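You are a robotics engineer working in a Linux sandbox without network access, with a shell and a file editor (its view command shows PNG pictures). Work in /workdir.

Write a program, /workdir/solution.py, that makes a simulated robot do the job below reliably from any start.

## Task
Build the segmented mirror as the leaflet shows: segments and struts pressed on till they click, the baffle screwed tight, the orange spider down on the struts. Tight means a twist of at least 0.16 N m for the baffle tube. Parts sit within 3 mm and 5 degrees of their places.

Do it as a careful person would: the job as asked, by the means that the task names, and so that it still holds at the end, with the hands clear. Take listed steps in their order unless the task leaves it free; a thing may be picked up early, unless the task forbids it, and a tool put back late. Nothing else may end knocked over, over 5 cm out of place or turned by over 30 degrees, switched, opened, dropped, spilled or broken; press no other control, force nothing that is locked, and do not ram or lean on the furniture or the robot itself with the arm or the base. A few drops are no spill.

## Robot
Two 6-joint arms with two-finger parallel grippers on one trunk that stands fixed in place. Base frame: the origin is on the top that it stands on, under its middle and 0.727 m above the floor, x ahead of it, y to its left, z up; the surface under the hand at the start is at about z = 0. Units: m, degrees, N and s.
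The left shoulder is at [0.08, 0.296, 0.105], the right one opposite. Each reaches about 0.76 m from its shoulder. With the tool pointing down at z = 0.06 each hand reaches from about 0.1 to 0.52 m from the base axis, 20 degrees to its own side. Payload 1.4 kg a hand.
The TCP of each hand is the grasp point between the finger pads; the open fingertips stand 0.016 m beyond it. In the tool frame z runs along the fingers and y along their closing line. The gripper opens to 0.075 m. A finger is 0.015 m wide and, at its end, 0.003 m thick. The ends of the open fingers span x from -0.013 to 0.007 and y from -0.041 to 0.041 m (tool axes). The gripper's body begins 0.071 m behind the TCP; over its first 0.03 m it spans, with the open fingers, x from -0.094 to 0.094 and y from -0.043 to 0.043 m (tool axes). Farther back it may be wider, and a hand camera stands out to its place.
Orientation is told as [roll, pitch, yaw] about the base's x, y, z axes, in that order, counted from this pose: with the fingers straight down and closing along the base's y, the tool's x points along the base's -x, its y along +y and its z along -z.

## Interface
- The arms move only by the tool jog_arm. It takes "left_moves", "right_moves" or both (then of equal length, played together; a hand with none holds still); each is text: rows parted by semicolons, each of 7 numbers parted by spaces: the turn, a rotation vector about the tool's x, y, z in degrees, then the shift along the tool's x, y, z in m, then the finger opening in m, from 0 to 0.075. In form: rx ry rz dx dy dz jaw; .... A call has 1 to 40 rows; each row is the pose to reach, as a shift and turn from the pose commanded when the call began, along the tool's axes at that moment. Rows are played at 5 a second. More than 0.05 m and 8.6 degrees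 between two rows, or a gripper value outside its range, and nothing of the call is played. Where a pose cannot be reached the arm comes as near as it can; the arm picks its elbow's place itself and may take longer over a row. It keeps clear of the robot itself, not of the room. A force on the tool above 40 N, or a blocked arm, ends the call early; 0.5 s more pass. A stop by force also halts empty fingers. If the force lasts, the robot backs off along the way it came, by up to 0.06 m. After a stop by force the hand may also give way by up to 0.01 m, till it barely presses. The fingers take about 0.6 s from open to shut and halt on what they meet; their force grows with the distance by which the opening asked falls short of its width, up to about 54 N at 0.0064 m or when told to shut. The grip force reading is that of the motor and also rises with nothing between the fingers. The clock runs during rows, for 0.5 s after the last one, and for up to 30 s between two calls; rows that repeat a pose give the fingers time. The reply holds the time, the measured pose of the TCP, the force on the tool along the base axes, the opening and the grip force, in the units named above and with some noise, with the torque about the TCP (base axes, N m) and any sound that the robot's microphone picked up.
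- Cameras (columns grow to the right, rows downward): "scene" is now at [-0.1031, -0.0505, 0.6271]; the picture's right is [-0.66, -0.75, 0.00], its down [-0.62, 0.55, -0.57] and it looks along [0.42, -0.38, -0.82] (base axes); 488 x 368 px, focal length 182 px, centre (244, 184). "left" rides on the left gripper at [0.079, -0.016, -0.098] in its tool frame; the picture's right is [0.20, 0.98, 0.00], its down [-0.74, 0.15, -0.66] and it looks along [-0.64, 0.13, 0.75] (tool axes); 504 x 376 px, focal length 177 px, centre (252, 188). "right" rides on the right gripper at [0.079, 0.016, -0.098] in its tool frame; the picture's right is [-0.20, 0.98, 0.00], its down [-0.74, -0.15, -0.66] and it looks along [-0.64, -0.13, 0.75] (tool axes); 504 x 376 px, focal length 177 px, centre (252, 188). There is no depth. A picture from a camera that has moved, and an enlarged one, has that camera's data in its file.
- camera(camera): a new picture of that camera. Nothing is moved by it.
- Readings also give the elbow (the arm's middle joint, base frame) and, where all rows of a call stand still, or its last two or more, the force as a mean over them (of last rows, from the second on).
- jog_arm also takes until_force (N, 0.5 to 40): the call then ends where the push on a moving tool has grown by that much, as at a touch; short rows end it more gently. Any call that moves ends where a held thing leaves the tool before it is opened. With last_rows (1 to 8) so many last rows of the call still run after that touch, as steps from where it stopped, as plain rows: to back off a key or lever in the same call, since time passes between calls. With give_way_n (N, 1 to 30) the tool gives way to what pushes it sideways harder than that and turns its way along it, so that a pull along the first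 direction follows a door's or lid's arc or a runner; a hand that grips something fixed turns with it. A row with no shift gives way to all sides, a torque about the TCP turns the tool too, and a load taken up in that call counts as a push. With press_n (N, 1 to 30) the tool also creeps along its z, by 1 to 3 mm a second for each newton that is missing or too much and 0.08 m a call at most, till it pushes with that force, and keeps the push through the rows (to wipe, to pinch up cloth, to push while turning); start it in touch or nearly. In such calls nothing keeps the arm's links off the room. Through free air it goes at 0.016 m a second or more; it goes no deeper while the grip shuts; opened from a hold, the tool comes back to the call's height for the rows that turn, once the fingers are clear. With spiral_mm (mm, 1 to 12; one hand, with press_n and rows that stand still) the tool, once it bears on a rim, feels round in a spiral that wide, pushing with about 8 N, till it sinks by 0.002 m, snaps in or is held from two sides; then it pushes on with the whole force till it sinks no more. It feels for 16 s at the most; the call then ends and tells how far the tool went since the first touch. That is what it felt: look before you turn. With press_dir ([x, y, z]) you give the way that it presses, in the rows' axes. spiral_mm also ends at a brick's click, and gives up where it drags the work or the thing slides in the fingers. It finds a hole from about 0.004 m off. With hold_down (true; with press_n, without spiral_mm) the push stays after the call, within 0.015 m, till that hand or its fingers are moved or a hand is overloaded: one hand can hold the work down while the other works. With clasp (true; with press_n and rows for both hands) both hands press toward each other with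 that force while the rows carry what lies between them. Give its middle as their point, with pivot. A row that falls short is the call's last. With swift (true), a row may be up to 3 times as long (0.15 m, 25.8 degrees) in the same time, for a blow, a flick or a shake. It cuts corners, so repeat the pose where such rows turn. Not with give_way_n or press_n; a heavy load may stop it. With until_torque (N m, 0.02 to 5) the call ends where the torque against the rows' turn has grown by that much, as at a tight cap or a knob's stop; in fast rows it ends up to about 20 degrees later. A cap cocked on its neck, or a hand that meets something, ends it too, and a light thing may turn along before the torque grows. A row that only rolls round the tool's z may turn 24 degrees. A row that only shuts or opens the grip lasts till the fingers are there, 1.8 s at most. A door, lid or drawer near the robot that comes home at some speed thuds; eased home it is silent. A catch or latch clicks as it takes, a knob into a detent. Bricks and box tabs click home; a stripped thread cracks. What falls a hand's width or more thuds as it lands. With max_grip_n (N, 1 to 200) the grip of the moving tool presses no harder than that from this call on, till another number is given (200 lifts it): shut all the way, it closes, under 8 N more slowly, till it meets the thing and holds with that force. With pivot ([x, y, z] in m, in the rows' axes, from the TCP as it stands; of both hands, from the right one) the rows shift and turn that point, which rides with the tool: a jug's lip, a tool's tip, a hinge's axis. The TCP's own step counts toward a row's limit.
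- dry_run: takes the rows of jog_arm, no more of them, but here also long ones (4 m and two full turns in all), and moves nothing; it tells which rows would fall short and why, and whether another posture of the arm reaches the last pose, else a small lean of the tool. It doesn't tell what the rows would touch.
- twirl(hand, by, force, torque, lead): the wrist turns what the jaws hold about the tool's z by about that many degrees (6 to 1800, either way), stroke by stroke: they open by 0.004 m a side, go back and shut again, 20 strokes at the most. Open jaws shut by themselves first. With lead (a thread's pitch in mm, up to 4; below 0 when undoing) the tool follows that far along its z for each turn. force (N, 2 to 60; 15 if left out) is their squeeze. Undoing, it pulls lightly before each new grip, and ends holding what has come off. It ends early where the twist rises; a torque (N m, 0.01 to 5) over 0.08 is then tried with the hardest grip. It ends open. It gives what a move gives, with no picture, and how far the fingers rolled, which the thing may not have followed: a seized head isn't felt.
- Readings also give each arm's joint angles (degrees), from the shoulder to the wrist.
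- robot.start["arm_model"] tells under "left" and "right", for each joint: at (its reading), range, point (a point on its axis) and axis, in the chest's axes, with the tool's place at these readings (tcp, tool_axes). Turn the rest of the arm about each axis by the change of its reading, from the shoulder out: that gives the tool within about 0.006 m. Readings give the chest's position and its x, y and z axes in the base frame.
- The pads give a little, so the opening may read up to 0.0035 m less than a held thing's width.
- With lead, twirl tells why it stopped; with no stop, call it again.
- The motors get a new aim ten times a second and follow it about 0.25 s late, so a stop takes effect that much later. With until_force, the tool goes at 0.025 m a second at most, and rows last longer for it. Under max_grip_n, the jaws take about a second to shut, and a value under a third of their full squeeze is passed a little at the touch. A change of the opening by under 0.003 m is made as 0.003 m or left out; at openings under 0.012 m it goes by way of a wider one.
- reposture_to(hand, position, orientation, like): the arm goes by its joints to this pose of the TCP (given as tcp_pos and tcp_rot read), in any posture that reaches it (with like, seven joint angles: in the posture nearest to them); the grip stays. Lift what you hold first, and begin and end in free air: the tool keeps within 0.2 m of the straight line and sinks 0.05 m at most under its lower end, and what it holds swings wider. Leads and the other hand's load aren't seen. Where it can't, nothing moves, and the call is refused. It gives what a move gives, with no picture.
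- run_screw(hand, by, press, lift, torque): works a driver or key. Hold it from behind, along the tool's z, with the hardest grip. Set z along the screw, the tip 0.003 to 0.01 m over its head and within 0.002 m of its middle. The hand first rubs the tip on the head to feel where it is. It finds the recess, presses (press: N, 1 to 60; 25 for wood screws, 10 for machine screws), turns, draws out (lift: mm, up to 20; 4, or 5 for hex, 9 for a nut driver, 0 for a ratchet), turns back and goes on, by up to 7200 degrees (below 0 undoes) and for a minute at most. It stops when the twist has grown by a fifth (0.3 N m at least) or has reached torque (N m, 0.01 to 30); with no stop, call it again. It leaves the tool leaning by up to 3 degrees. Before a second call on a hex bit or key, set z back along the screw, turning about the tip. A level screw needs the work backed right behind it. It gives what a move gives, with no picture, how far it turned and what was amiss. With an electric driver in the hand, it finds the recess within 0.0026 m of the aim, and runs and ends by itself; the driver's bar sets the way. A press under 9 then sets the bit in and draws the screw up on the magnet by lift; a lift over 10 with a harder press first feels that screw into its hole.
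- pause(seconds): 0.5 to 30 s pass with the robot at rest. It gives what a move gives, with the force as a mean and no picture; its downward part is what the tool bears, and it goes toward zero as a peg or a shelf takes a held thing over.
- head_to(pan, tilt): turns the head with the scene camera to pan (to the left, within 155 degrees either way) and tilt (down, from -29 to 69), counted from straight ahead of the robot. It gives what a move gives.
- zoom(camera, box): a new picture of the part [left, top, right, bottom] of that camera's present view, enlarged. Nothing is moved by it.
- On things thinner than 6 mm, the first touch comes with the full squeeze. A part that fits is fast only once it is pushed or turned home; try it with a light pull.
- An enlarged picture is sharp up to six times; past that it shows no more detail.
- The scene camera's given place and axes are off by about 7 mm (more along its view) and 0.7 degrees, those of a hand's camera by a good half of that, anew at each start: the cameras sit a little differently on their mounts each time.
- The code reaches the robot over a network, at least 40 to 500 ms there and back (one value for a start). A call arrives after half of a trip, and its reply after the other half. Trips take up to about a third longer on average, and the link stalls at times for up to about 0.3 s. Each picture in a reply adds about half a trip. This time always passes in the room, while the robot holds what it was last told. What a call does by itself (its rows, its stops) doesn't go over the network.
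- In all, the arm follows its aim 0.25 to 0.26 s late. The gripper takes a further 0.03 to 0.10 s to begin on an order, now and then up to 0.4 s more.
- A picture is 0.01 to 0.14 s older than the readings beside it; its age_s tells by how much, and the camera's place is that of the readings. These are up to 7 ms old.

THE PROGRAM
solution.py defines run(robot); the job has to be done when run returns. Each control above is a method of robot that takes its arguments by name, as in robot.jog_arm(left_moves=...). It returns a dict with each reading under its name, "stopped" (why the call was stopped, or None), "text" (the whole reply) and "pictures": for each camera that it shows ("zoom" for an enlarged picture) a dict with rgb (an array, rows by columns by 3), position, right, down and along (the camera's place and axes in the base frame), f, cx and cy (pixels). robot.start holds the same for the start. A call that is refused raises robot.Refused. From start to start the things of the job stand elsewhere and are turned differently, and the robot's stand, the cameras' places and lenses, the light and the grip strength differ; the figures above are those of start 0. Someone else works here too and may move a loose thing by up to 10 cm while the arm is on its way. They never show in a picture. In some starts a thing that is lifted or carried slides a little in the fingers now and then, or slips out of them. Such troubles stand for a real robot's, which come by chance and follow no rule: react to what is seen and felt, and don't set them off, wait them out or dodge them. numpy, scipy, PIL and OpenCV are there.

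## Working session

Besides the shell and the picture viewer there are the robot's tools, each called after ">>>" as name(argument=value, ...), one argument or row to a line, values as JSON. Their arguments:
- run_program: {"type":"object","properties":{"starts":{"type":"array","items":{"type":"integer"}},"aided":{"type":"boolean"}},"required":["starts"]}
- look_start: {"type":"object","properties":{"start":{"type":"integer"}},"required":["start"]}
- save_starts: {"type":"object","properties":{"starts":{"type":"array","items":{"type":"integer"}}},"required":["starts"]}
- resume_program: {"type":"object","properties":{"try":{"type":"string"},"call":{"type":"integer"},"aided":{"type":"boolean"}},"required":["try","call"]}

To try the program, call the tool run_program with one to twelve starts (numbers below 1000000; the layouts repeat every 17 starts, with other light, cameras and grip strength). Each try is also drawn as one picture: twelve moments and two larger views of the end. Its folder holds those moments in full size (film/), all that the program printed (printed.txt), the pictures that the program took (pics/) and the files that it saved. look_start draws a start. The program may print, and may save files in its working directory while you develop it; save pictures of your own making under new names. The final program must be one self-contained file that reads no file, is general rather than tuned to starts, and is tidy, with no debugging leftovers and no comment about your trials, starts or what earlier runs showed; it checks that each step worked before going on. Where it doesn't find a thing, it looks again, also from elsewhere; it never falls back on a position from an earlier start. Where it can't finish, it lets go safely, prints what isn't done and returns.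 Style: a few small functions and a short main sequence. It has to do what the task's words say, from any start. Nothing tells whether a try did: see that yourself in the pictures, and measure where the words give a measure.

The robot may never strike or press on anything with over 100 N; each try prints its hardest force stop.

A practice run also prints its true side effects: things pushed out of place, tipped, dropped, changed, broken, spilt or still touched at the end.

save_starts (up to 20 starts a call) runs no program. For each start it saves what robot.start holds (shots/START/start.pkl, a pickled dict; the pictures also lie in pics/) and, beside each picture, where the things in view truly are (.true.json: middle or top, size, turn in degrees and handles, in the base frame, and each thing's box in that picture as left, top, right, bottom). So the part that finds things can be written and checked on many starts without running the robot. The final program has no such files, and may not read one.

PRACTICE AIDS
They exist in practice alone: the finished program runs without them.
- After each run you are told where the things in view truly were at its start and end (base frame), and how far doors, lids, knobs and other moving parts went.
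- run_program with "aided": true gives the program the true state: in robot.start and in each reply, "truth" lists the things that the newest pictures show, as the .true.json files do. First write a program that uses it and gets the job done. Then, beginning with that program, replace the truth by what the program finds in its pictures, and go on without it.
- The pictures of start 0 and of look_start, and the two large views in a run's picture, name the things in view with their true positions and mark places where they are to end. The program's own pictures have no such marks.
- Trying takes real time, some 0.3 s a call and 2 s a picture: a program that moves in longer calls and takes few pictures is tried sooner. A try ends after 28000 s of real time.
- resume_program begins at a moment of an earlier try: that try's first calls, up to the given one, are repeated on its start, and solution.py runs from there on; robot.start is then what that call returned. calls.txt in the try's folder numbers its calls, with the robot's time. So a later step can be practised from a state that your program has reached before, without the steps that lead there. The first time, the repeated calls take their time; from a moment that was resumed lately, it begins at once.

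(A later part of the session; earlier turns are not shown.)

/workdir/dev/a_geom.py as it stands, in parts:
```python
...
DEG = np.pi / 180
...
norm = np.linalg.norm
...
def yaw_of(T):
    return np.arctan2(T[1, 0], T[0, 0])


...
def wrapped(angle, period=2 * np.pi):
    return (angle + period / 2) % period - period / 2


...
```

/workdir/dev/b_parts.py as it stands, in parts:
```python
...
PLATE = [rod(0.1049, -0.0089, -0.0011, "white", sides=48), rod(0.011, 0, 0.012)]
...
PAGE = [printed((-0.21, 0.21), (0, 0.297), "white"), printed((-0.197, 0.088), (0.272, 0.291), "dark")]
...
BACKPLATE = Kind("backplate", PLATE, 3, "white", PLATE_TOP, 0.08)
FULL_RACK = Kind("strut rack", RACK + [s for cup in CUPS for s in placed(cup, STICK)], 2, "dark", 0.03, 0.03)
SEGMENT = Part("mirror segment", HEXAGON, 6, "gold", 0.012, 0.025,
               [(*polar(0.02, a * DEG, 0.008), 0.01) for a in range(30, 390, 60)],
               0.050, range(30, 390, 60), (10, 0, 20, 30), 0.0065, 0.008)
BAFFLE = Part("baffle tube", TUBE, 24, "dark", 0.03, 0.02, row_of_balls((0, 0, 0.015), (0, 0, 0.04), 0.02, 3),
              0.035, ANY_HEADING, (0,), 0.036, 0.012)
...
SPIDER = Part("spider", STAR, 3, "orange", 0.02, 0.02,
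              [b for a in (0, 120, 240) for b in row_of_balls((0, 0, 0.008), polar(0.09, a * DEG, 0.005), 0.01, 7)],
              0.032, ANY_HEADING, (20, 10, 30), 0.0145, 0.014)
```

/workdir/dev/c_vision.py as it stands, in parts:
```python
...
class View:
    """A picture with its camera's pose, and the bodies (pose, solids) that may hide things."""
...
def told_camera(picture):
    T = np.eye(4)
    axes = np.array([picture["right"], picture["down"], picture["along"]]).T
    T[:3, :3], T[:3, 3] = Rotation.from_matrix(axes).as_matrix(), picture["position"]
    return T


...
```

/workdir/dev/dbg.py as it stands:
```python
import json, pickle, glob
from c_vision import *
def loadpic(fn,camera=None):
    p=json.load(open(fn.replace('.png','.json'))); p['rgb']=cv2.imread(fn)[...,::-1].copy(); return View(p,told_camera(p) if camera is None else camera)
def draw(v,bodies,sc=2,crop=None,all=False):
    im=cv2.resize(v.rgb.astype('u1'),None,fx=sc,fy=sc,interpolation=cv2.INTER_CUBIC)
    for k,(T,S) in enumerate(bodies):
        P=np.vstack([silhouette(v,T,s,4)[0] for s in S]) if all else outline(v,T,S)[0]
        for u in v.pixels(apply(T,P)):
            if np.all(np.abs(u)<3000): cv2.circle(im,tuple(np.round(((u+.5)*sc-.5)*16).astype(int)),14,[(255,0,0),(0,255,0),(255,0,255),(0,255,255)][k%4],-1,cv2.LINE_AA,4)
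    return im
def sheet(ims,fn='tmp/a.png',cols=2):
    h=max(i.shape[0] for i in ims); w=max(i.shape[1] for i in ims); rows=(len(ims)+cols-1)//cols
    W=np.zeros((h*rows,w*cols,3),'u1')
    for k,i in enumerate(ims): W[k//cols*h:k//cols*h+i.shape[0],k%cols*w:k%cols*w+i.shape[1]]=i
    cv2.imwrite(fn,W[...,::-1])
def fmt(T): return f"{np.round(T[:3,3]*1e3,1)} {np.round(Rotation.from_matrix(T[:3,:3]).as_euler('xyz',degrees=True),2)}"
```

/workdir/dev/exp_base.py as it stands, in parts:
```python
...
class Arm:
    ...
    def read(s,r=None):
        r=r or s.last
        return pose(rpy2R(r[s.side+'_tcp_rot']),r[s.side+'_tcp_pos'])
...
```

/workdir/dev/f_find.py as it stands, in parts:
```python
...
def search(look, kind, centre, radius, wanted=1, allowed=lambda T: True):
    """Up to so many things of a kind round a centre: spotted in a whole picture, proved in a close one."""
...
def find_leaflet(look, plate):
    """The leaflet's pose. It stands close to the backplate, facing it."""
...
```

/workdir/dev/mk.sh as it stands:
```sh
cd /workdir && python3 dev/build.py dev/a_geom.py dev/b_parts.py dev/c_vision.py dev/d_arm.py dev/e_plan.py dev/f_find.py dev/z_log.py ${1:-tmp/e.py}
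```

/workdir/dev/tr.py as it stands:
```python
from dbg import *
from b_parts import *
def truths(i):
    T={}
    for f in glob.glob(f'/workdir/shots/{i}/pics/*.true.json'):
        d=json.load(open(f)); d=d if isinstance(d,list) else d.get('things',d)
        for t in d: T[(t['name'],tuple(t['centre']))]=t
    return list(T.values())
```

>>> run_program(
  starts=[0,1,2,3,4,5,6,7,8],
  aided=true,
)

```text
start 0: the program ran to its end; ended at 7 s after 12 calls; force stops 0; side effects: none; picture: runs/010_start0/film.png
truly, at the start (base frame, m): secondary mirror spider middle [0.473, -0.652, 0.014], turned 180.0 degrees; mirror segment middle [-0.014, -0.18, 0.008], turned 178.0 degrees; mirror segment middle [0.122, -0.182, 0.008], turned 161.0 degrees; mirror segment middle [0.349, -0.119, 0.008], turned 1.0 degrees; mirror segment middle [0.269, -0.387, 0.008], turned 45.0 degrees; mirror segment middle [0.22, -0.319, 0.008], turned -142.0 degrees; mirror segment middle [0.159, -0.047, 0.008], turned 178.0 degrees; baffle tube middle [0.682, -0.499, 0.028], turned -168.0 degrees; carbon strut middle [0.583, -0.47, 0.069], turned -45.0 degrees; leaflet middle [0.633, -0.156, 0.133], turned -51.0 degrees
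truly, at the end (base frame, m): secondary mirror spider middle [0.473, -0.652, 0.014], turned 180.0 degrees; mirror segment middle [-0.014, -0.18, 0.008], turned 178.0 degrees; mirror segment middle [0.122, -0.182, 0.008], turned 161.0 degrees; mirror segment middle [0.349, -0.119, 0.008], turned 1.0 degrees; mirror segment middle [0.269, -0.387, 0.008], turned 45.0 degrees; mirror segment middle [0.22, -0.319, 0.008], turned -142.0 degrees; mirror segment middle [0.159, -0.047, 0.008], turned 178.0 degrees; baffle tube middle [0.682, -0.499, 0.028], turned -168.0 degrees; carbon strut middle [0.513, -0.4, 0.069], turned -45.0 degrees; carbon strut middle [0.548, -0.435, 0.069], turned -45.0 degrees; carbon strut middle [0.583, -0.47, 0.069], turned -45.0 degrees; leaflet middle [0.633, -0.156, 0.133], turned -51.0 degrees
   . 0.0 tool [387.  219.7 143.6] [-0.2  0.2 -0.4] F [ 0.2 -0.2 -0.3] w 0.075 0.1 []
   . 0.0 tool [ 399.2 -297.9  131.1] [ 0.3 -0.3 -0.3] F [-1.6 -0.8 -0.2] w 0.075 0.0 []
   . 2.8 tool [223.9 265.6 178.1] [ -0.1 -15.3 -11.9] F [ 0.1 -1.6 -1.7] w 0.075 0.2 []
left [ 12. -25. 111.  79.  90.  -0.]
   . 5.6 tool [ 227.2 -301.3  179.1] [ -0.2 -15.5   0.1] F [1.9 1.  2. ] w 0.075 0.1 []
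right [ -0. -26. 111.  79.  90.  -0.]

start 1: the program ran to its end; ended at 10 s after 12 calls; force stops 0; side effects: none; picture: runs/010_start1/film.png
truly, at the start (base frame, m): secondary mirror spider middle [0.429, -0.556, 0.014], turned 114.0 degrees; mirror segment middle [0.282, -0.052, 0.008], turned -124.0 degrees; mirror segment middle [0.219, 0.014, 0.008], turned -151.0 degrees; mirror segment middle [0.2, -0.321, 0.008], turned 29.0 degrees; mirror segment middle [0.149, -0.048, 0.008], turned 2.0 degrees; mirror segment middle [-0.042, -0.1, 0.008], turned -137.0 degrees; mirror segment middle [0.139, -0.179, 0.008], turned -74.0 degrees; baffle tube middle [0.279, -0.395, 0.028], turned 179.0 degrees; carbon strut middle [0.442, -0.329, 0.069], turned -45.0 degrees; carbon strut middle [0.477, -0.364, 0.069], turned -45.0 degrees; carbon strut middle [0.513, -0.4, 0.069], turned -45.0 degrees; leaflet middle [0.542, -0.062, 0.133], turned -53.0 degrees
truly, at the end (base frame, m): secondary mirror spider middle [0.429, -0.556, 0.014], turned 114.0 degrees; mirror segment middle [0.282, -0.052, 0.008], turned -124.0 degrees; mirror segment middle [0.219, 0.014, 0.008], turned -151.0 degrees; mirror segment middle [0.2, -0.321, 0.008], turned 29.0 degrees; mirror segment middle [0.149, -0.048, 0.008], turned 2.0 degrees; mirror segment middle [-0.042, -0.1, 0.008], turned -137.0 degrees; mirror segment middle [0.139, -0.179, 0.008], turned -74.0 degrees; baffle tube middle [0.279, -0.395, 0.028], turned 179.0 degrees; carbon strut middle [0.442, -0.329, 0.069], turned -45.0 degrees; carbon strut middle [0.477, -0.364, 0.069], turned -45.0 degrees; carbon strut middle [0.513, -0.4, 0.069], turned -45.0 degrees
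   . 0.0 tool [387.1 219.9 148.4] [-0.2  0.2 -0.3] F [-0.6  0.5 -0.4] w 0.075 0.0 []
   . 0.0 tool [ 158.6 -540.3  131.9] [-0.6  0.3 -0.4] F [ 0.3 -0.4  1.2] w 0.075 0.1 []
   . 2.8 tool [224.  265.7 180. ] [ -0.2 -15.4 -11.7] F [ 0.5 -0.4  1.8] w 0.075 0.0 []
left [ 12. -25. 111.  79.  90.  -0.]
   . 6.7 tool [ 145.7 -443.4  177.9] [ -0.2 -15.3 -58.7] F [ 0.  -2.2  2.5] w 0.075 0.1 []
right [-59. -25. 111.  79.  90.  -0.]

start 2: the program ran to its end; ended at 7 s after 12 calls; force stops 0; side effects: none; picture: runs/010_start2/film.png
truly, at the start (base frame, m): secondary mirror spider middle [0.492, -0.609, 0.014], turned -174.0 degrees; mirror segment middle [0.169, 0.064, 0.008], turned -65.0 degrees; mirror segment middle [0.32, -0.135, 0.008], turned 53.0 degrees; mirror segment middle [0.319, -0.392, 0.008], turned 100.0 degrees; mirror segment middle [0.264, -0.047, 0.008], turned -121.0 degrees; mirror segment middle [0.163, -0.184, 0.008], turned 53.0 degrees; mirror segment middle [0.071, -0.12, 0.008], turned 94.0 degrees; baffle tube middle [0.382, -0.45, 0.028], turned 160.0 degrees; carbon strut middle [0.513, -0.4, 0.069], turned -45.0 degrees; carbon strut middle [0.548, -0.435, 0.069], turned -45.0 degrees; carbon strut middle [0.583, -0.47, 0.069], turned -45.0 degrees
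truly, at the end (base frame, m): secondary mirror spider middle [0.492, -0.609, 0.014], turned -174.0 degrees; mirror segment middle [0.169, 0.064, 0.008], turned -65.0 degrees; mirror segment middle [0.32, -0.135, 0.008], turned 53.0 degrees; mirror segment middle [0.319, -0.392, 0.008], turned 100.0 degrees; mirror segment middle [0.264, -0.047, 0.008], turned -121.0 degrees; mirror segment middle [0.163, -0.184, 0.008], turned 53.0 degrees; mirror segment middle [0.071, -0.12, 0.008], turned 94.0 degrees; baffle tube middle [0.382, -0.45, 0.028], turned 160.0 degrees; carbon strut middle [0.513, -0.4, 0.069], turned -45.0 degrees; carbon strut middle [0.548, -0.435, 0.069], turned -45.0 degrees; carbon strut middle [0.583, -0.47, 0.069], turned -45.0 degrees; coil shield middle [-0.113, 0.156, 0.01], turned -45.0 degrees
   . 0.0 tool [306.7 297.2 137.4] [-0.4 -0.   0.2] F [-0.9 -0.1  0.5] w 0.0749 0.0 []
   . 0.0 tool [ 158.1 -538.9  131.6] [-0.3  0.4 -0.2] F [-0.2 -0.2  0. ] w 0.0749 0.1 []
   . 2.2 tool [227.4 299.4 178.4] [ -0.1 -15.2   0.1] F [1.4 0.2 2.4] w 0.0749 0.1 []
left [  0. -25. 111.  79.  90.   0.]
   . 5.9 tool [ 144.4 -442.1  178.7] [ -0.1 -15.  -58.6] F [ 0.1  1.2 -1.4] w 0.0749 0.1 []
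right [-59. -26. 111.  79.  90.  -1.]

start 3: the program ran to its end; ended at 8 s after 12 calls; force stops 0; side effects: none; picture: runs/010_start3/film.png
truly, at the start (base frame, m): secondary mirror spider middle [0.191, -0.715, 0.014], turned -8.0 degrees; mirror segment middle [0.167, -0.164, 0.008], turned 172.0 degrees; mirror segment middle [0.295, -0.195, 0.008], turned 156.0 degrees; mirror segment middle [0.159, -0.063, 0.008], turned -59.0 degrees; mirror segment middle [0.253, -0.041, 0.008], turned -63.0 degrees; mirror segment middle [0.064, -0.11, 0.008], turned -33.0 degrees; mirror segment middle [0.223, 0.055, 0.008], turned -10.0 degrees; baffle tube middle [0.35, -0.524, 0.028], turned 15.0 degrees; carbon strut middle [0.23, -0.495, 0.069], turned -90.0 degrees; carbon strut middle [0.23, -0.545, 0.069], turned -90.0 degrees; carbon strut middle [0.23, -0.595, 0.069], turned -90.0 degrees; leaflet middle [0.5, -0.387, 0.133], turned -88.0 degrees; coil shield middle [0.18, 0.34, 0.01], turned -90.0 degrees
truly, at the end (base frame, m): mirror segment middle [0.167, -0.164, 0.008], turned 172.0 degrees; mirror segment middle [0.295, -0.195, 0.008], turned 156.0 degrees; mirror segment middle [0.159, -0.063, 0.008], turned -59.0 degrees; mirror segment middle [0.253, -0.041, 0.008], turned -63.0 degrees; mirror segment middle [0.064, -0.11, 0.008], turned -33.0 degrees; mirror segment middle [0.223, 0.055, 0.008], turned -10.0 degrees; baffle tube middle [0.35, -0.524, 0.028], turned 15.0 degrees; carbon strut middle [0.23, -0.495, 0.069], turned -90.0 degrees; carbon strut middle [0.23, -0.545, 0.069], turned -90.0 degrees; carbon strut middle [0.23, -0.595, 0.069], turned -90.0 degrees; coil shield middle [0.18, 0.34,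 0.01], turned -90.0 degrees; leaflet middle [0.5, -0.387, 0.133], turned -88.0 degrees
   . 0.0 tool [397.7 297.1 137.9] [-0.3  0.   0.2] F [-0.7 -0.5 -0.1] w 0.075 0.1 []
   . 0.0 tool [ 397.2 -297.4  129.5] [ 0.3  0.6 -0.3] F [ 1.9 -0.3  1. ] w 0.075 0.1 []
   . 2.8 tool [227.9 297.7 180.4] [ -0.2 -15.2  -0.2] F [1.8 1.1 1.6] w 0.075 0.1 []
left [  1. -25. 110.  79.  90.   0.]
   . 5.7 tool [ 228.1 -298.   177.1] [  0.4 -15.5  -0.1] F [ 2.1 -0.4  1.2] w 0.075 0.1 []
right [  0. -26. 112.  79.  90.   0.]

start 4: the program ran to its end; ended at 10 s after 12 calls; force stops 0; side effects: none; picture: runs/010_start4/film.png
truly, at the start (base frame, m): secondary mirror spider middle [0.469, -0.613, 0.014], turned -38.0 degrees; mirror segment middle [0.317, -0.38, 0.008], turned -120.0 degrees; mirror segment middle [0.363, -0.484, 0.008], turned 139.0 degrees; mirror segment middle [0.249, -0.102, 0.008], turned -60.0 degrees; mirror segment middle [0.285, -0.187, 0.008], turned 173.0 degrees; mirror segment middle [0.254, 0.029, 0.008], turned -49.0 degrees; mirror segment middle [0.148, -0.04, 0.008], turned -127.0 degrees; baffle tube middle [0.168, -0.178, 0.028], turned -80.0 degrees; carbon strut middle [0.513, -0.4, 0.069], turned -45.0 degrees; carbon strut middle [0.548, -0.435, 0.069], turned -45.0 degrees; carbon strut middle [0.583, -0.47, 0.069], turned -45.0 degrees; leaflet middle [0.54, -0.069, 0.133], turned -50.0 degrees
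truly, at the end (base frame, m): secondary mirror spider middle [0.469, -0.613, 0.014], turned -38.0 degrees; mirror segment middle [0.317, -0.38, 0.008], turned -120.0 degrees; mirror segment middle [0.363, -0.484, 0.008], turned 139.0 degrees; mirror segment middle [0.249, -0.102, 0.008], turned -60.0 degrees; mirror segment middle [0.285, -0.187, 0.008], turned 173.0 degrees; mirror segment middle [0.254, 0.029, 0.008], turned -49.0 degrees; mirror segment middle [0.148, -0.04, 0.008], turned -127.0 degrees; baffle tube middle [0.168, -0.178, 0.028], turned -80.0 degrees; carbon strut middle [0.513, -0.4, 0.069], turned -45.0 degrees; carbon strut middle [0.548, -0.435, 0.069], turned -45.0 degrees; carbon strut middle [0.583, -0.47, 0.069], turned -45.0 degrees
   . 0.0 tool [308.1 297.5 136.3] [-0.2 -0.3  0.3] F [-0.7  0.1 -0.4] w 0.075 0.0 []
   . 0.0 tool [ 158.4 -538.8  130.4] [-0.3  0.2 -0.4] F [1.  0.  0.7] w 0.075 0.1 []
   . 2.3 tool [226.9 297.5 179.2] [ -0.1 -15.1  -0.4] F [1.7 1.6 1.4] w 0.075 0.0 []
left [  1. -25. 111.  79.  90.   0.]
   . 6.2 tool [ 145.9 -442.   178.1] [ -0.2 -15.  -58.6] F [ 0.  -2.5  2. ] w 0.075 0.0 []
right [-59. -25. 111.  79.  90.  -0.]

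start 5: the program ran to its end; ended at 8 s after 12 calls; force stops 0; side effects: none; picture: runs/010_start5/film.png
truly, at the start (base frame, m): secondary mirror spider middle [0.596, 0.358, 0.014], turned 98.0 degrees; mirror segment middle [0.103, 0.162, 0.008], turned -139.0 degrees; mirror segment middle [0.425, 0.162, 0.008], turned -42.0 degrees; mirror segment middle [0.298, -0.048, 0.008], turned 104.0 degrees; mirror segment middle [0.23, 0.198, 0.008], turned 28.0 degrees; mirror segment middle [0.34, 0.103, 0.008], turned -43.0 degrees; mirror segment middle [0.258, 0.045, 0.008], turned 154.0 degrees; baffle tube middle [0.392, 0.516, 0.028], turned -89.0 degrees; carbon strut middle [0.47, 0.442, 0.069], turned 45.0 degrees; carbon strut middle [0.506, 0.477, 0.069], turned 45.0 degrees; carbon strut middle [0.541, 0.513, 0.069], turned 45.0 degrees; leaflet middle [0.224, 0.578, 0.133], turned 48.0 degrees
truly, at the end (base frame, m): secondary mirror spider middle [0.596, 0.358, 0.014], turned 98.0 degrees; mirror segment middle [0.103, 0.162, 0.008], turned -139.0 degrees; mirror segment middle [0.425, 0.162, 0.008], turned -42.0 degrees; mirror segment middle [0.298, -0.048, 0.008], turned 104.0 degrees; mirror segment middle [0.23, 0.198, 0.008], turned 28.0 degrees; mirror segment middle [0.34, 0.103, 0.008], turned -43.0 degrees; mirror segment middle [0.258, 0.045, 0.008], turned 154.0 degrees; baffle tube middle [0.392, 0.516, 0.028], turned -89.0 degrees; carbon strut middle [0.47, 0.442, 0.069], turned 45.0 degrees; carbon strut middle [0.506, 0.477, 0.069], turned 45.0 degrees; carbon strut middle [0.541, 0.513, 0.069], turned 45.0 degrees; leaflet middle [0.224, 0.578, 0.133], turned 48.0 degrees
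   . 0.0 tool [397.3 297.1 132.9] [-0.3 -0.   0.3] F [-0.6 -0.2 -0.3] w 0.0749 0.1 []
   . 0.0 tool [ 399.4 -297.3  130.8] [ 0.2 -0.3 -0.3] F [0.1 0.1 0. ] w 0.0749 0.0 []
   . 2.8 tool [228.5 299.4 178.7] [ -0.1 -15.5   0.1] F [ 1.5 -1.6  1.6] w 0.0749 0.1 []
left [  0. -25. 111.  79.  90.   0.]
   . 5.6 tool [ 227.6 -298.8  178.1] [  0.1 -15.2   0.1] F [2.2 0.8 2.3] w 0.0749 0.1 []
right [  0. -25. 111.  79.  90.   0.]

start 6: the program ran to its end; ended at 11 s after 12 calls; force stops 0; side effects: none; picture: runs/010_start6/film.png
truly, at the start (base frame, m): secondary mirror spider middle [0.633, -0.553, 0.014], turned 41.0 degrees; mirror segment middle [0.255, -0.384, 0.008], turned -90.0 degrees; mirror segment middle [0.081, -0.098, 0.008], turned 27.0 degrees; mirror segment middle [0.291, -0.112, 0.008], turned 118.0 degrees; mirror segment middle [0.184, -0.033, 0.008], turned 49.0 degrees; mirror segment middle [0.234, -0.246, 0.008], turned 8.0 degrees; mirror segment middle [0.261, 0.066, 0.008], turned -41.0 degrees; baffle tube middle [0.396, -0.368, 0.028], turned -77.0 degrees; carbon strut middle [0.477, -0.364, 0.069], turned -45.0 degrees; carbon strut middle [0.513, -0.4, 0.069], turned -45.0 degrees; carbon strut middle [0.548, -0.435, 0.069], turned -45.0 degrees; leaflet middle [0.527, -0.07, 0.133], turned -45.0 degrees
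truly, at the end (base frame, m): secondary mirror spider middle [0.633, -0.553, 0.014], turned 41.0 degrees; mirror segment middle [0.255, -0.384, 0.008], turned -90.0 degrees; mirror segment middle [0.081, -0.098, 0.008], turned 27.0 degrees; mirror segment middle [0.291, -0.112, 0.008], turned 118.0 degrees; mirror segment middle [0.184, -0.033, 0.008], turned 49.0 degrees; mirror segment middle [0.234, -0.246, 0.008], turned 8.0 degrees; mirror segment middle [0.261, 0.066, 0.008], turned -41.0 degrees; baffle tube middle [0.396, -0.368, 0.028], turned -77.0 degrees; carbon strut middle [0.477, -0.364, 0.069], turned -45.0 degrees; carbon strut middle [0.513, -0.4, 0.069], turned -45.0 degrees; carbon strut middle [0.548, -0.435, 0.069], turned -45.0 degrees
   . 0.0 tool [387.5 219.6 143.3] [-0.3  0.1 -0.4] F [-0.8  0.   0.1] w 0.075 0.0 []
   . 0.0 tool [ 158.4 -538.8  131.3] [-0.3  0.3 -0.2] F [ 0.  -0.8  0.5] w 0.075 0.0 []
   . 2.9 tool [223.4 264.2 178.7] [ -0.3 -15.4 -11.6] F [ 1.2 -0.8  0.5] w 0.075 0.1 []
left [ 12. -26. 111.  79.  90.   0.]
   . 6.8 tool [ 145.3 -443.4  178.1] [ -0.1 -15.2 -58.7] F [ 1.1 -1.4  1. ] w 0.075 0.0 []
right [-59. -25. 111.  79.  90.  -0.]

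start 7: the program ran to its end; ended at 9 s after 12 calls; force stops 0; side effects: none; picture: runs/010_start7/film.png
truly, at the start (base frame, m): secondary mirror spider middle [0.666, -0.573, 0.014], turned 16.0 degrees; mirror segment middle [0.368, -0.443, 0.008], turned -139.0 degrees; mirror segment middle [0.063, -0.093, 0.008], turned 151.0 degrees; mirror segment middle [0.193, -0.192, 0.008], turned 143.0 degrees; mirror segment middle [0.245, -0.119, 0.008], turned -142.0 degrees; mirror segment middle [0.183, -0.364, 0.008], turned -115.0 degrees; mirror segment middle [0.207, -0.047, 0.008], turned 128.0 degrees; baffle tube middle [0.457, -0.469, 0.028], turned -53.0 degrees; carbon strut middle [0.513, -0.4, 0.069], turned -45.0 degrees; carbon strut middle [0.548, -0.435, 0.069], turned -45.0 degrees; carbon strut middle [0.583, -0.47, 0.069], turned -45.0 degrees
truly, at the end (base frame, m): secondary mirror spider middle [0.666, -0.573, 0.014], turned 16.0 degrees; mirror segment middle [0.368, -0.443, 0.008], turned -139.0 degrees; mirror segment middle [0.063, -0.093, 0.008], turned 151.0 degrees; mirror segment middle [0.193, -0.192, 0.008], turned 143.0 degrees; mirror segment middle [0.245, -0.119, 0.008], turned -142.0 degrees; mirror segment middle [0.183, -0.364, 0.008], turned -115.0 degrees; mirror segment middle [0.207, -0.047, 0.008], turned 128.0 degrees; baffle tube middle [0.457, -0.469, 0.028], turned -53.0 degrees; carbon strut middle [0.513, -0.4, 0.069], turned -45.0 degrees; carbon strut middle [0.548, -0.435, 0.069], turned -45.0 degrees; carbon strut middle [0.583, -0.47, 0.069], turned -45.0 degrees
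   . 0.0 tool [300.6 241.6 131.4] [-0.4 -0.2 -0.3] F [ 0.3  0.1 -1.2] w 0.0749 0.0 []
   . 0.0 tool [ 158.7 -539.4  131.2] [-0.6  0.3 -0.3] F [-0.1 -0.8 -0.2] w 0.0749 0.2 []
   . 2.2 tool [223.2 267.5 178.4] [ -0.1 -15.4 -11.2] F [ 1.1 -0.7  1.5] w 0.0749 0.0 []
left [ 11. -26. 111.  79.  90.  -0.]
   . 6.1 tool [ 147.3 -443.   178.6] [ -0.2 -15.4 -58.6] F [-0.1 -2.1  2.1] w 0.0749 0.2 []
right [-58. -25. 111.  79.  90.   0.]

start 8: the program ran to its end; ended at 9 s after 12 calls; force stops 0; side effects: none; picture: runs/010_start8/film.png
truly, at the start (base frame, m): secondary mirror spider middle [0.5, -0.593, 0.014], turned 170.0 degrees; mirror segment middle [0.264, -0.323, 0.008], turned 41.0 degrees; mirror segment middle [0.136, -0.102, 0.008], turned 32.0 degrees; mirror segment middle [0.015, -0.151, 0.008], turned 15.0 degrees; mirror segment middle [0.19, -0.201, 0.008], turned 34.0 degrees; mirror segment middle [0.241, 0.132, 0.008], turned -152.0 degrees; mirror segment middle [0.147, 0.044, 0.008], turned 54.0 degrees; baffle tube middle [0.215, -0.412, 0.028], turned 90.0 degrees; carbon strut middle [0.442, -0.329, 0.069], turned -45.0 degrees; carbon strut middle [0.477, -0.364, 0.069], turned -45.0 degrees; carbon strut middle [0.513, -0.4, 0.069], turned -45.0 degrees; leaflet middle [0.517, -0.051, 0.133], turned -43.0 degrees
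truly, at the end (base frame, m): secondary mirror spider middle [0.5, -0.593, 0.014], turned 170.0 degrees; mirror segment middle [0.264, -0.323, 0.008], turned 41.0 degrees; mirror segment middle [0.136, -0.102, 0.008], turned 32.0 degrees; mirror segment middle [0.015, -0.151, 0.008], turned 15.0 degrees; mirror segment middle [0.19, -0.201, 0.008], turned 34.0 degrees; mirror segment middle [0.241, 0.132, 0.008], turned -152.0 degrees; mirror segment middle [0.147, 0.044, 0.008], turned 54.0 degrees; baffle tube middle [0.215, -0.412, 0.028], turned 90.0 degrees; carbon strut middle [0.442, -0.329, 0.069], turned -45.0 degrees; carbon strut middle [0.477, -0.364, 0.069], turned -45.0 degrees; carbon strut middle [0.513, -0.4, 0.069], turned -45.0 degrees; leaflet middle [0.517, -0.051, 0.133], turned -43.0 degrees
   . 0.0 tool [389.  219.  129.4] [-0.3 -0.2 -0.3] F [-1.   0.1  0.4] w 0.075 0.1 []
   . 0.0 tool [ 157.5 -538.3  131. ] [-0.2  0.6 -0.1] F [ 0.5 -0.6 -0.3] w 0.075 0.0 []
   . 2.8 tool [224.4 264.2 177.6] [ -0.1 -15.3 -11.8] F [1.6 0.1 2. ] w 0.075 0.1 []
left [ 12. -25. 111.  79.  90.   0.]
   . 6.7 tool [ 146.3 -443.1  178.6] [  0.  -15.1 -58.7] F [ 1.  -1.5 -0.5] w 0.075 0.0 []
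right [-59. -25. 111.  79.  90.  -0.]
```

```bash
cd /workdir && python3 - <<'E'
s=open('dev/z_log.py').read()
s=s.replace("LOG=[]\n","""LOG=[]
import builtins, os
OFFLINE=os.getcwd()=='/workdir' and not os.environ.get('X')
def print(*a):
    if os.path.basename(sys.argv[0]).startswith('t') and os.getcwd()=='/workdir': builtins.print(*a)
    else:
        with open('log.txt','a') as f: builtins.print(*a,file=f)
""")
open('dev/z_log.py','w').write(s)
E
sed -i '/^OFFLINE/d' dev/z_log.py; sh dev/mk.sh
```

```text
(no output)
```

>>> run_program(
  starts=[9,10,11,12,13,14,15,16],
  aided=true,
)

```text
start 9: the program ran to its end; ended at 7 s after 12 calls; force stops 0; side effects: none; picture: runs/011_start9/film.png
truly, at the start (base frame, m): secondary mirror spider middle [0.213, -0.093, 0.014], turned -162.0 degrees; mirror segment middle [0.323, 0.426, 0.008], turned 120.0 degrees; mirror segment middle [0.151, 0.229, 0.008], turned -150.0 degrees; mirror segment middle [0.437, 0.366, 0.008], turned 22.0 degrees; mirror segment middle [0.271, 0.293, 0.008], turned 23.0 degrees; mirror segment middle [0.498, 0.628, 0.008], turned 65.0 degrees; baffle tube middle [0.058, 0.142, 0.028], turned -129.0 degrees; carbon strut middle [0.237, 0.124, 0.069], turned -135.0 degrees; carbon strut middle [0.202, 0.088, 0.069], turned -135.0 degrees; carbon strut middle [0.166, 0.053, 0.069], turned -135.0 degrees; leaflet middle [0.569, 0.097, 0.133], turned -127.0 degrees
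truly, at the end (base frame, m): secondary mirror spider middle [0.213, -0.093, 0.014], turned -162.0 degrees; mirror segment middle [0.323, 0.426, 0.008], turned 120.0 degrees; mirror segment middle [0.151, 0.229, 0.008], turned -150.0 degrees; mirror segment middle [0.437, 0.366, 0.008], turned 22.0 degrees; mirror segment middle [0.271, 0.293, 0.008], turned 23.0 degrees; mirror segment middle [0.498, 0.628, 0.008], turned 65.0 degrees; mirror segment middle [0.637, 0.492, 0.008], turned 36.0 degrees; baffle tube middle [0.058, 0.142, 0.028], turned -129.0 degrees; carbon strut middle [0.237, 0.124, 0.069], turned -135.0 degrees; carbon strut middle [0.202, 0.088, 0.069], turned -135.0 degrees; carbon strut middle [0.166, 0.053, 0.069], turned -135.0 degrees; computer board middle [-0.093, -0.122, 0.02], turned -140.0 degrees; leaflet middle [0.569, 0.097, 0.133], turned -127.0 degrees

start 10: the program ran to its end; ended at 11 s after 12 calls; force stops 0; side effects: none; picture: runs/011_start10/film.png
truly, at the start (base frame, m): secondary mirror spider middle [0.449, -0.553, 0.014], turned 127.0 degrees; mirror segment middle [0.252, -0.096, 0.008], turned -103.0 degrees; mirror segment middle [0.23, -0.285, 0.008], turned 178.0 degrees; mirror segment middle [0.278, -0.372, 0.008], turned -39.0 degrees; mirror segment middle [0.151, -0.194, 0.008], turned -141.0 degrees; mirror segment middle [-0.002, -0.198, 0.008], turned 76.0 degrees; mirror segment middle [0.179, -0.002, 0.008], turned -91.0 degrees; baffle tube middle [0.239, -0.447, 0.028], turned 36.0 degrees; carbon strut middle [0.477, -0.364, 0.069], turned -45.0 degrees; carbon strut middle [0.513, -0.4, 0.069], turned -45.0 degrees; carbon strut middle [0.548, -0.435, 0.069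], turned -45.0 degrees; leaflet middle [0.57, -0.152, 0.133], turned -50.0 degrees
truly, at the end (base frame, m): secondary mirror spider middle [0.449, -0.553, 0.014], turned 127.0 degrees; mirror segment middle [0.252, -0.096, 0.008], turned -103.0 degrees; mirror segment middle [0.23, -0.285, 0.008], turned 178.0 degrees; mirror segment middle [0.278, -0.372, 0.008], turned -39.0 degrees; mirror segment middle [0.151, -0.194, 0.008], turned -141.0 degrees; mirror segment middle [-0.002, -0.198, 0.008], turned 76.0 degrees; mirror segment middle [0.179, -0.002, 0.008], turned -91.0 degrees; baffle tube middle [0.239, -0.447, 0.028], turned 36.0 degrees; carbon strut middle [0.477, -0.364, 0.069], turned -45.0 degrees; carbon strut middle [0.513, -0.4, 0.069], turned -45.0 degrees; carbon strut middle [0.548, -0.435, 0.069], turned -45.0 degrees

start 11: the program ran to its end; ended at 10 s after 12 calls; force stops 0; side effects: none; picture: runs/011_start11/film.png
truly, at the start (base frame, m): secondary mirror spider middle [0.671, 0.395, 0.014], turned 62.0 degrees; mirror segment middle [0.178, 0.28, 0.008], turned 91.0 degrees; mirror segment middle [0.46, 0.235, 0.008], turned 0.0 degrees; mirror segment middle [0.396, 0.073, 0.008], turned 150.0 degrees; mirror segment middle [0.107, 0.128, 0.008], turned 118.0 degrees; mirror segment middle [0.271, -0.088, 0.008], turned 177.0 degrees; mirror segment middle [0.251, 0.173, 0.008], turned -87.0 degrees; baffle tube middle [0.35, 0.135, 0.028], turned -140.0 degrees; carbon strut middle [0.47, 0.442, 0.069], turned 45.0 degrees; carbon strut middle [0.506, 0.477, 0.069], turned 45.0 degrees; carbon strut middle [0.541, 0.513, 0.069], turned 45.0 degrees; leaflet middle [0.223, 0.558, 0.133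], turned 46.0 degrees
truly, at the end (base frame, m): secondary mirror spider middle [0.671, 0.395, 0.014], turned 62.0 degrees; mirror segment middle [0.178, 0.28, 0.008], turned 91.0 degrees; mirror segment middle [0.46, 0.235, 0.008], turned 0.0 degrees; mirror segment middle [0.396, 0.073, 0.008], turned 150.0 degrees; mirror segment middle [0.107, 0.128, 0.008], turned 118.0 degrees; mirror segment middle [0.271, -0.088, 0.008], turned 177.0 degrees; mirror segment middle [0.251, 0.173, 0.008], turned -87.0 degrees; baffle tube middle [0.35, 0.135, 0.028], turned -140.0 degrees; carbon strut middle [0.47, 0.442, 0.069], turned 45.0 degrees; carbon strut middle [0.506, 0.477, 0.069], turned 45.0 degrees; carbon strut middle [0.541, 0.513, 0.069], turned 45.0 degrees; leaflet middle [0.223, 0.558, 0.133], turned 46.0 degrees; coil shield middle [-0.085, -0.184, 0.01], turned 45.0 degrees

start 12: the program ran to its end; ended at 12 s after 12 calls; force stops 0; side effects: none; picture: runs/011_start12/film.png
truly, at the start (base frame, m): secondary mirror spider middle [0.627, -0.657, 0.014], turned -131.0 degrees; mirror segment middle [0.26, -0.277, 0.008], turned -24.0 degrees; mirror segment middle [0.15, -0.213, 0.008], turned -104.0 degrees; mirror segment middle [0.35, -0.37, 0.008], turned 149.0 degrees; mirror segment middle [0.248, -0.163, 0.008], turned -24.0 degrees; mirror segment middle [0.286, -0.071, 0.008], turned -55.0 degrees; mirror segment middle [0.103, -0.028, 0.008], turned 69.0 degrees; baffle tube middle [0.443, -0.505, 0.028], turned -161.0 degrees; carbon strut middle [0.513, -0.4, 0.069], turned -45.0 degrees; carbon strut middle [0.548, -0.435, 0.069], turned -45.0 degrees; carbon strut middle [0.583, -0.47, 0.069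], turned -45.0 degrees; coil shield middle [-0.113, 0.156, 0.01], turned -45.0 degrees
truly, at the end (base frame, m): secondary mirror spider middle [0.627, -0.657, 0.014], turned -131.0 degrees; mirror segment middle [0.26, -0.277, 0.008], turned -24.0 degrees; mirror segment middle [0.15, -0.213, 0.008], turned -104.0 degrees; mirror segment middle [0.35, -0.37, 0.008], turned 149.0 degrees; mirror segment middle [0.248, -0.163, 0.008], turned -24.0 degrees; mirror segment middle [0.286, -0.071, 0.008], turned -55.0 degrees; mirror segment middle [0.103, -0.028, 0.008], turned 69.0 degrees; baffle tube middle [0.443, -0.505, 0.028], turned -161.0 degrees; carbon strut middle [0.513, -0.4, 0.069], turned -45.0 degrees; carbon strut middle [0.548, -0.435, 0.069], turned -45.0 degrees; carbon strut middle [0.583, -0.47, 0.069], turned -45.0 degrees; coil shield middle [-0.113, 0.156, 0.01], turned -45.0 degrees

start 13: the program ran to its end; ended at 7 s after 12 calls; force stops 0; side effects: none; picture: runs/011_start13/film.png
truly, at the start (base frame, m): secondary mirror spider middle [0.125, 0.107, 0.014], turned -146.0 degrees; mirror segment middle [0.664, -0.446, 0.008], turned 132.0 degrees; mirror segment middle [0.404, -0.147, 0.008], turned 112.0 degrees; mirror segment middle [0.445, -0.331, 0.008], turned -172.0 degrees; mirror segment middle [0.505, -0.454, 0.008], turned 151.0 degrees; mirror segment middle [0.572, -0.285, 0.008], turned 106.0 degrees; mirror segment middle [0.34, -0.446, 0.008], turned 128.0 degrees; baffle tube middle [0.244, -0.133, 0.028], turned 146.0 degrees; carbon strut middle [0.194, -0.166, 0.069], turned 135.0 degrees; carbon strut middle [0.159, -0.131, 0.069], turned 135.0 degrees; carbon strut middle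 [0.124, -0.095, 0.069], turned 135.0 degrees; leaflet middle [0.229, -0.562, 0.133], turned 134.0 degrees
truly, at the end (base frame, m): secondary mirror spider middle [0.125, 0.107, 0.014], turned -146.0 degrees; mirror segment middle [0.664, -0.446, 0.008], turned 132.0 degrees; mirror segment middle [0.404, -0.147, 0.008], turned 112.0 degrees; mirror segment middle [0.445, -0.331, 0.008], turned -172.0 degrees; mirror segment middle [0.505, -0.454, 0.008], turned 151.0 degrees; mirror segment middle [0.572, -0.285, 0.008], turned 106.0 degrees; mirror segment middle [0.34, -0.446, 0.008], turned 128.0 degrees; baffle tube middle [0.244, -0.133, 0.028], turned 146.0 degrees; carbon strut middle [0.194, -0.166, 0.069], turned 135.0 degrees; carbon strut middle [0.159, -0.131, 0.069], turned 135.0 degrees; carbon strut middle [0.124, -0.095, 0.069], turned 135.0 degrees; leaflet middle [0.229, -0.562, 0.133], turned 134.0 degrees; computer board middle [-0.051, 0.164, 0.02], turned 130.0 degrees; battery board middle [-0.131, 0.244, 0.022], turned 139.0 degrees

start 14: the program ran to its end; ended at 9 s after 12 calls; force stops 0; side effects: none; picture: runs/011_start14/film.png
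truly, at the start (base frame, m): secondary mirror spider middle [0.524, -0.612, 0.014], turned 149.0 degrees; mirror segment middle [0.333, -0.407, 0.008], turned 105.0 degrees; mirror segment middle [0.395, -0.477, 0.008], turned 177.0 degrees; mirror segment middle [0.191, -0.242, 0.008], turned 25.0 degrees; mirror segment middle [0.235, -0.143, 0.008], turned 49.0 degrees; mirror segment middle [0.358, 0.076, 0.008], turned -87.0 degrees; mirror segment middle [0.24, -0.36, 0.008], turned 155.0 degrees; baffle tube middle [0.704, -0.386, 0.028], turned -161.0 degrees; carbon strut middle [0.513, -0.4, 0.069], turned -45.0 degrees; carbon strut middle [0.548, -0.435, 0.069], turned -45.0 degrees; carbon strut middle [0.583, -0.47, 0.069], turned -45.0 degrees; leaflet middle [0.574, -0.103, 0.133], turned -37.0 degrees
truly, at the end (base frame, m): secondary mirror spider middle [0.524, -0.612, 0.014], turned 149.0 degrees; mirror segment middle [0.333, -0.407, 0.008], turned 105.0 degrees; mirror segment middle [0.395, -0.477, 0.008], turned 177.0 degrees; mirror segment middle [0.191, -0.242, 0.008], turned 25.0 degrees; mirror segment middle [0.235, -0.143, 0.008], turned 49.0 degrees; mirror segment middle [0.358, 0.076, 0.008], turned -87.0 degrees; mirror segment middle [0.24, -0.36, 0.008], turned 155.0 degrees; baffle tube middle [0.704, -0.386, 0.028], turned -161.0 degrees; carbon strut middle [0.513, -0.4, 0.069], turned -45.0 degrees; carbon strut middle [0.548, -0.435, 0.069], turned -45.0 degrees; carbon strut middle [0.583, -0.47, 0.069], turned -45.0 degrees

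start 15: the program ran to its end; ended at 9 s after 12 calls; force stops 0; side effects: none; picture: runs/011_start15/film.png
truly, at the start (base frame, m): secondary mirror spider middle [0.562, -0.651, 0.014], turned -179.0 degrees; mirror segment middle [0.152, -0.172, 0.008], turned 149.0 degrees; mirror segment middle [0.251, -0.06, 0.008], turned -154.0 degrees; mirror segment middle [0.092, -0.091, 0.008], turned -3.0 degrees; mirror segment middle [0.274, -0.28, 0.008], turned 46.0 degrees; mirror segment middle [0.362, -0.135, 0.008], turned -41.0 degrees; mirror segment middle [0.137, 0.002, 0.008], turned -78.0 degrees; baffle tube middle [0.385, -0.375, 0.028], turned -155.0 degrees; carbon strut middle [0.513, -0.4, 0.069], turned -45.0 degrees; carbon strut middle [0.548, -0.435, 0.069], turned -45.0 degrees; carbon strut middle [0.583, -0.47, 0.069], turned -45.0 degrees; leaflet middle [0.51, -0.033, 0.133], turned -47.0 degrees
truly, at the end (base frame, m): secondary mirror spider middle [0.562, -0.651, 0.014], turned -179.0 degrees; mirror segment middle [0.152, -0.172, 0.008], turned 149.0 degrees; mirror segment middle [0.251, -0.06, 0.008], turned -154.0 degrees; mirror segment middle [0.092, -0.091, 0.008], turned -3.0 degrees; mirror segment middle [0.274, -0.28, 0.008], turned 46.0 degrees; mirror segment middle [0.362, -0.135, 0.008], turned -41.0 degrees; mirror segment middle [0.137, 0.002, 0.008], turned -78.0 degrees; baffle tube middle [0.385, -0.375, 0.028], turned -155.0 degrees; carbon strut middle [0.513, -0.4, 0.069], turned -45.0 degrees; carbon strut middle [0.548, -0.435, 0.069], turned -45.0 degrees; carbon strut middle [0.583, -0.47, 0.069], turned -45.0 degrees; leaflet middle [0.51, -0.033, 0.133], turned -47.0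 degrees

start 16: the program ran to its end; ended at 11 s after 12 calls; force stops 0; side effects: none; picture: runs/011_start16/film.png
truly, at the start (base frame, m): secondary mirror spider middle [0.618, -0.625, 0.014], turned 81.0 degrees; mirror segment middle [0.376, -0.415, 0.008], turned -8.0 degrees; mirror segment middle [0.318, -0.064, 0.008], turned 23.0 degrees; mirror segment middle [0.25, -0.171, 0.008], turned -63.0 degrees; mirror segment middle [0.259, 0.02, 0.008], turned -104.0 degrees; mirror segment middle [0.204, -0.319, 0.008], turned 156.0 degrees; mirror segment middle [0.105, -0.1, 0.008], turned -158.0 degrees; baffle tube middle [0.395, -0.517, 0.028], turned -86.0 degrees; carbon strut middle [0.513, -0.4, 0.069], turned -45.0 degrees; carbon strut middle [0.548, -0.435, 0.069], turned -45.0 degrees; carbon strut middle [0.583, -0.47, 0.069], turned -45.0 degrees; coil shield middle [-0.113, 0.156, 0.01], turned -45.0 degrees
truly, at the end (base frame, m): secondary mirror spider middle [0.618, -0.625, 0.014], turned 81.0 degrees; mirror segment middle [0.376, -0.415, 0.008], turned -8.0 degrees; mirror segment middle [0.318, -0.064, 0.008], turned 23.0 degrees; mirror segment middle [0.25, -0.171, 0.008], turned -63.0 degrees; mirror segment middle [0.259, 0.02, 0.008], turned -104.0 degrees; mirror segment middle [0.204, -0.319, 0.008], turned 156.0 degrees; mirror segment middle [0.105, -0.1, 0.008], turned -158.0 degrees; baffle tube middle [0.395, -0.517, 0.028], turned -86.0 degrees; carbon strut middle [0.513, -0.4, 0.069], turned -45.0 degrees; carbon strut middle [0.548, -0.435, 0.069], turned -45.0 degrees; carbon strut middle [0.583, -0.47, 0.069], turned -45.0 degrees; coil shield middle [-0.113, 0.156, 0.01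], turned -45.0 degrees
```

```bash
cd /workdir
cat > dev/emu.py <<'E'
from tr import *
def survey(i):
    D=pickle.load(open(f'/workdir/runs/{"010" if i<9 else "011"}_start{i}/survey.pkl','rb')); P=D['P']; W=P[0]; k=2.9
    h,w=W['rgb'].shape[:2]; M=np.zeros((int(h*k),int(w*k),3),'u1'); f=W['f']*k; cx,cy=W['cx']*k,W['cy']*k
    for p in P[1:]:
        s=f/p['f']; A=np.array([[s,0,cx-.5-s*(p['cx']-.5)],[0,s,cy-.5-s*(p['cy']-.5)]])
        im=cv2.warpAffine(np.asarray(p['rgb'],'u1'),A,M.shape[1::-1],flags=cv2.INTER_CUBIC,borderMode=cv2.BORDER_REPLICATE); m=cv2.warpAffine(np.ones(p['rgb'].shape[:2],'u1'),A,M.shape[1::-1],flags=cv2.INTER_NEAREST)>0; M[m]=im[m]
    C=told_camera(W); whole=View(W,C); big=View(dict(rgb=M,f=f,cx=cx,cy=cy),C)
    T={(t['name'],tuple(t['centre'])):t for t in truths(i)+D['truth']}
    return (lambda pts=None: whole if pts is None else big),list(T.values()),D
E
cat > tmp/t.py <<'E'
import sys,time; sys.path.insert(0,'dev')
from emu import *
import f_find; from f_find import *; f_find.fmt=fmt
np.set_printoptions(suppress=True,linewidth=200)
V=len(sys.argv)>1
if not V: f_find.print=lambda *a:0
ims=[]
for i in ([int(a) for a in sys.argv[1:]] or range(17)):
    look,T,D=survey(i); t0=time.time()
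    P=search(look,BACKPLATE,(0.25,0),0.6)
    if not P: print(i,'no plate'); continue
    P=P[0]; B=[(P,PLATE)]
    yaw=[t['yaw'] for t in T if t['name']=='carbon strut'][0]*DEG
    out=[f'plate yaw {wrapped(yaw_of(P)-yaw-90*DEG,120*DEG)/DEG:.1f}']
    for name,F,S in [('leaflet',find_leaflet(look,P),PAGE)]+[(n,search(look,k,P[:2,3],0.55,w),k.solids) for n,k,w in (('carbon strut',FULL_RACK,1),('mirror segment',SEGMENT,6),('baffle tube',BAFFLE,1),('secondary mirror spider',SPIDER,1))]:
        tt=np.array([t['centre'][:2] for t in T if t['name']==name]).reshape(-1,2)
        if name=='carbon strut': tt=tt.mean(0)[None]
        out.append(f"{name[:4]} {[int(1e3*norm(tt-f[:2,3],axis=1).min()) if len(tt) else '?' for f in F]}"); B+=[(f,S) for f in F]
    print(i,*out,round(time.time()-t0,1))
    ims.append(draw(look(1),B,0.46 if not V else 0.7))
sheet(ims,'tmp/a.png',4 if not V else 2)
E
python3 tmp/t.py
```

```text
0 plate yaw -0.0 leaf [8] carb [] mirr [4, 5, 5] baff [] seco [] 7.7
1 plate yaw 0.5 leaf [15] carb [10] mirr [3, 1, 4, 5, 4] baff [] seco [25] 8.9
2 plate yaw -0.2 leaf ['?'] carb [4] mirr [3, 1, 1, 1, 2] baff [2] seco [20] 8.4
3 plate yaw 0.1 leaf [475] carb [9] mirr [7, 11, 12, 6] baff [] seco [] 7.7
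4 no plate
5 plate yaw 0.0 leaf [460] carb [] mirr [4, 4, 4, 5, 4, 4] baff [] seco [21] 7.7
6 plate yaw -0.1 leaf [366] carb [22] mirr [16, 16, 15] baff [20] seco [15] 8.3
7 plate yaw -0.4 leaf ['?'] carb [5] mirr [] baff [5] seco [31] 7.0
8 plate yaw -0.1 leaf [374] carb [4] mirr [5, 6, 6, 6, 6, 5] baff [] seco [17] 8.8
9 plate yaw 0.2 leaf [30] carb [] mirr [26, 20, 16, 13] baff [11] seco [31] 9.3
10 plate yaw -0.7 leaf [573] carb [19] mirr [6, 5, 9, 2, 7] baff [] seco [27] 9.8
11 plate yaw -0.2 leaf [412] carb [] mirr [10, 9, 9, 9, 9, 8] baff [8] seco [15] 9.8
12 plate yaw -0.5 leaf ['?'] carb [12] mirr [10, 9, 7] baff [14] seco [20] 8.5
13 plate yaw -0.2 leaf [217] carb [5] mirr [] baff [6] seco [23] 9.5
14 plate yaw 0.7 leaf [28] carb [17] mirr [11, 13, 16] baff [18] seco [40] 8.2
15 plate yaw 0.3 leaf [12] carb [12] mirr [10, 10, 10, 11] baff [13] seco [10] 10.1
16 plate yaw 0.6 leaf ['?'] carb [2] mirr [7, 5, 6, 5, 5] baff [7] seco [31] 8.3
```

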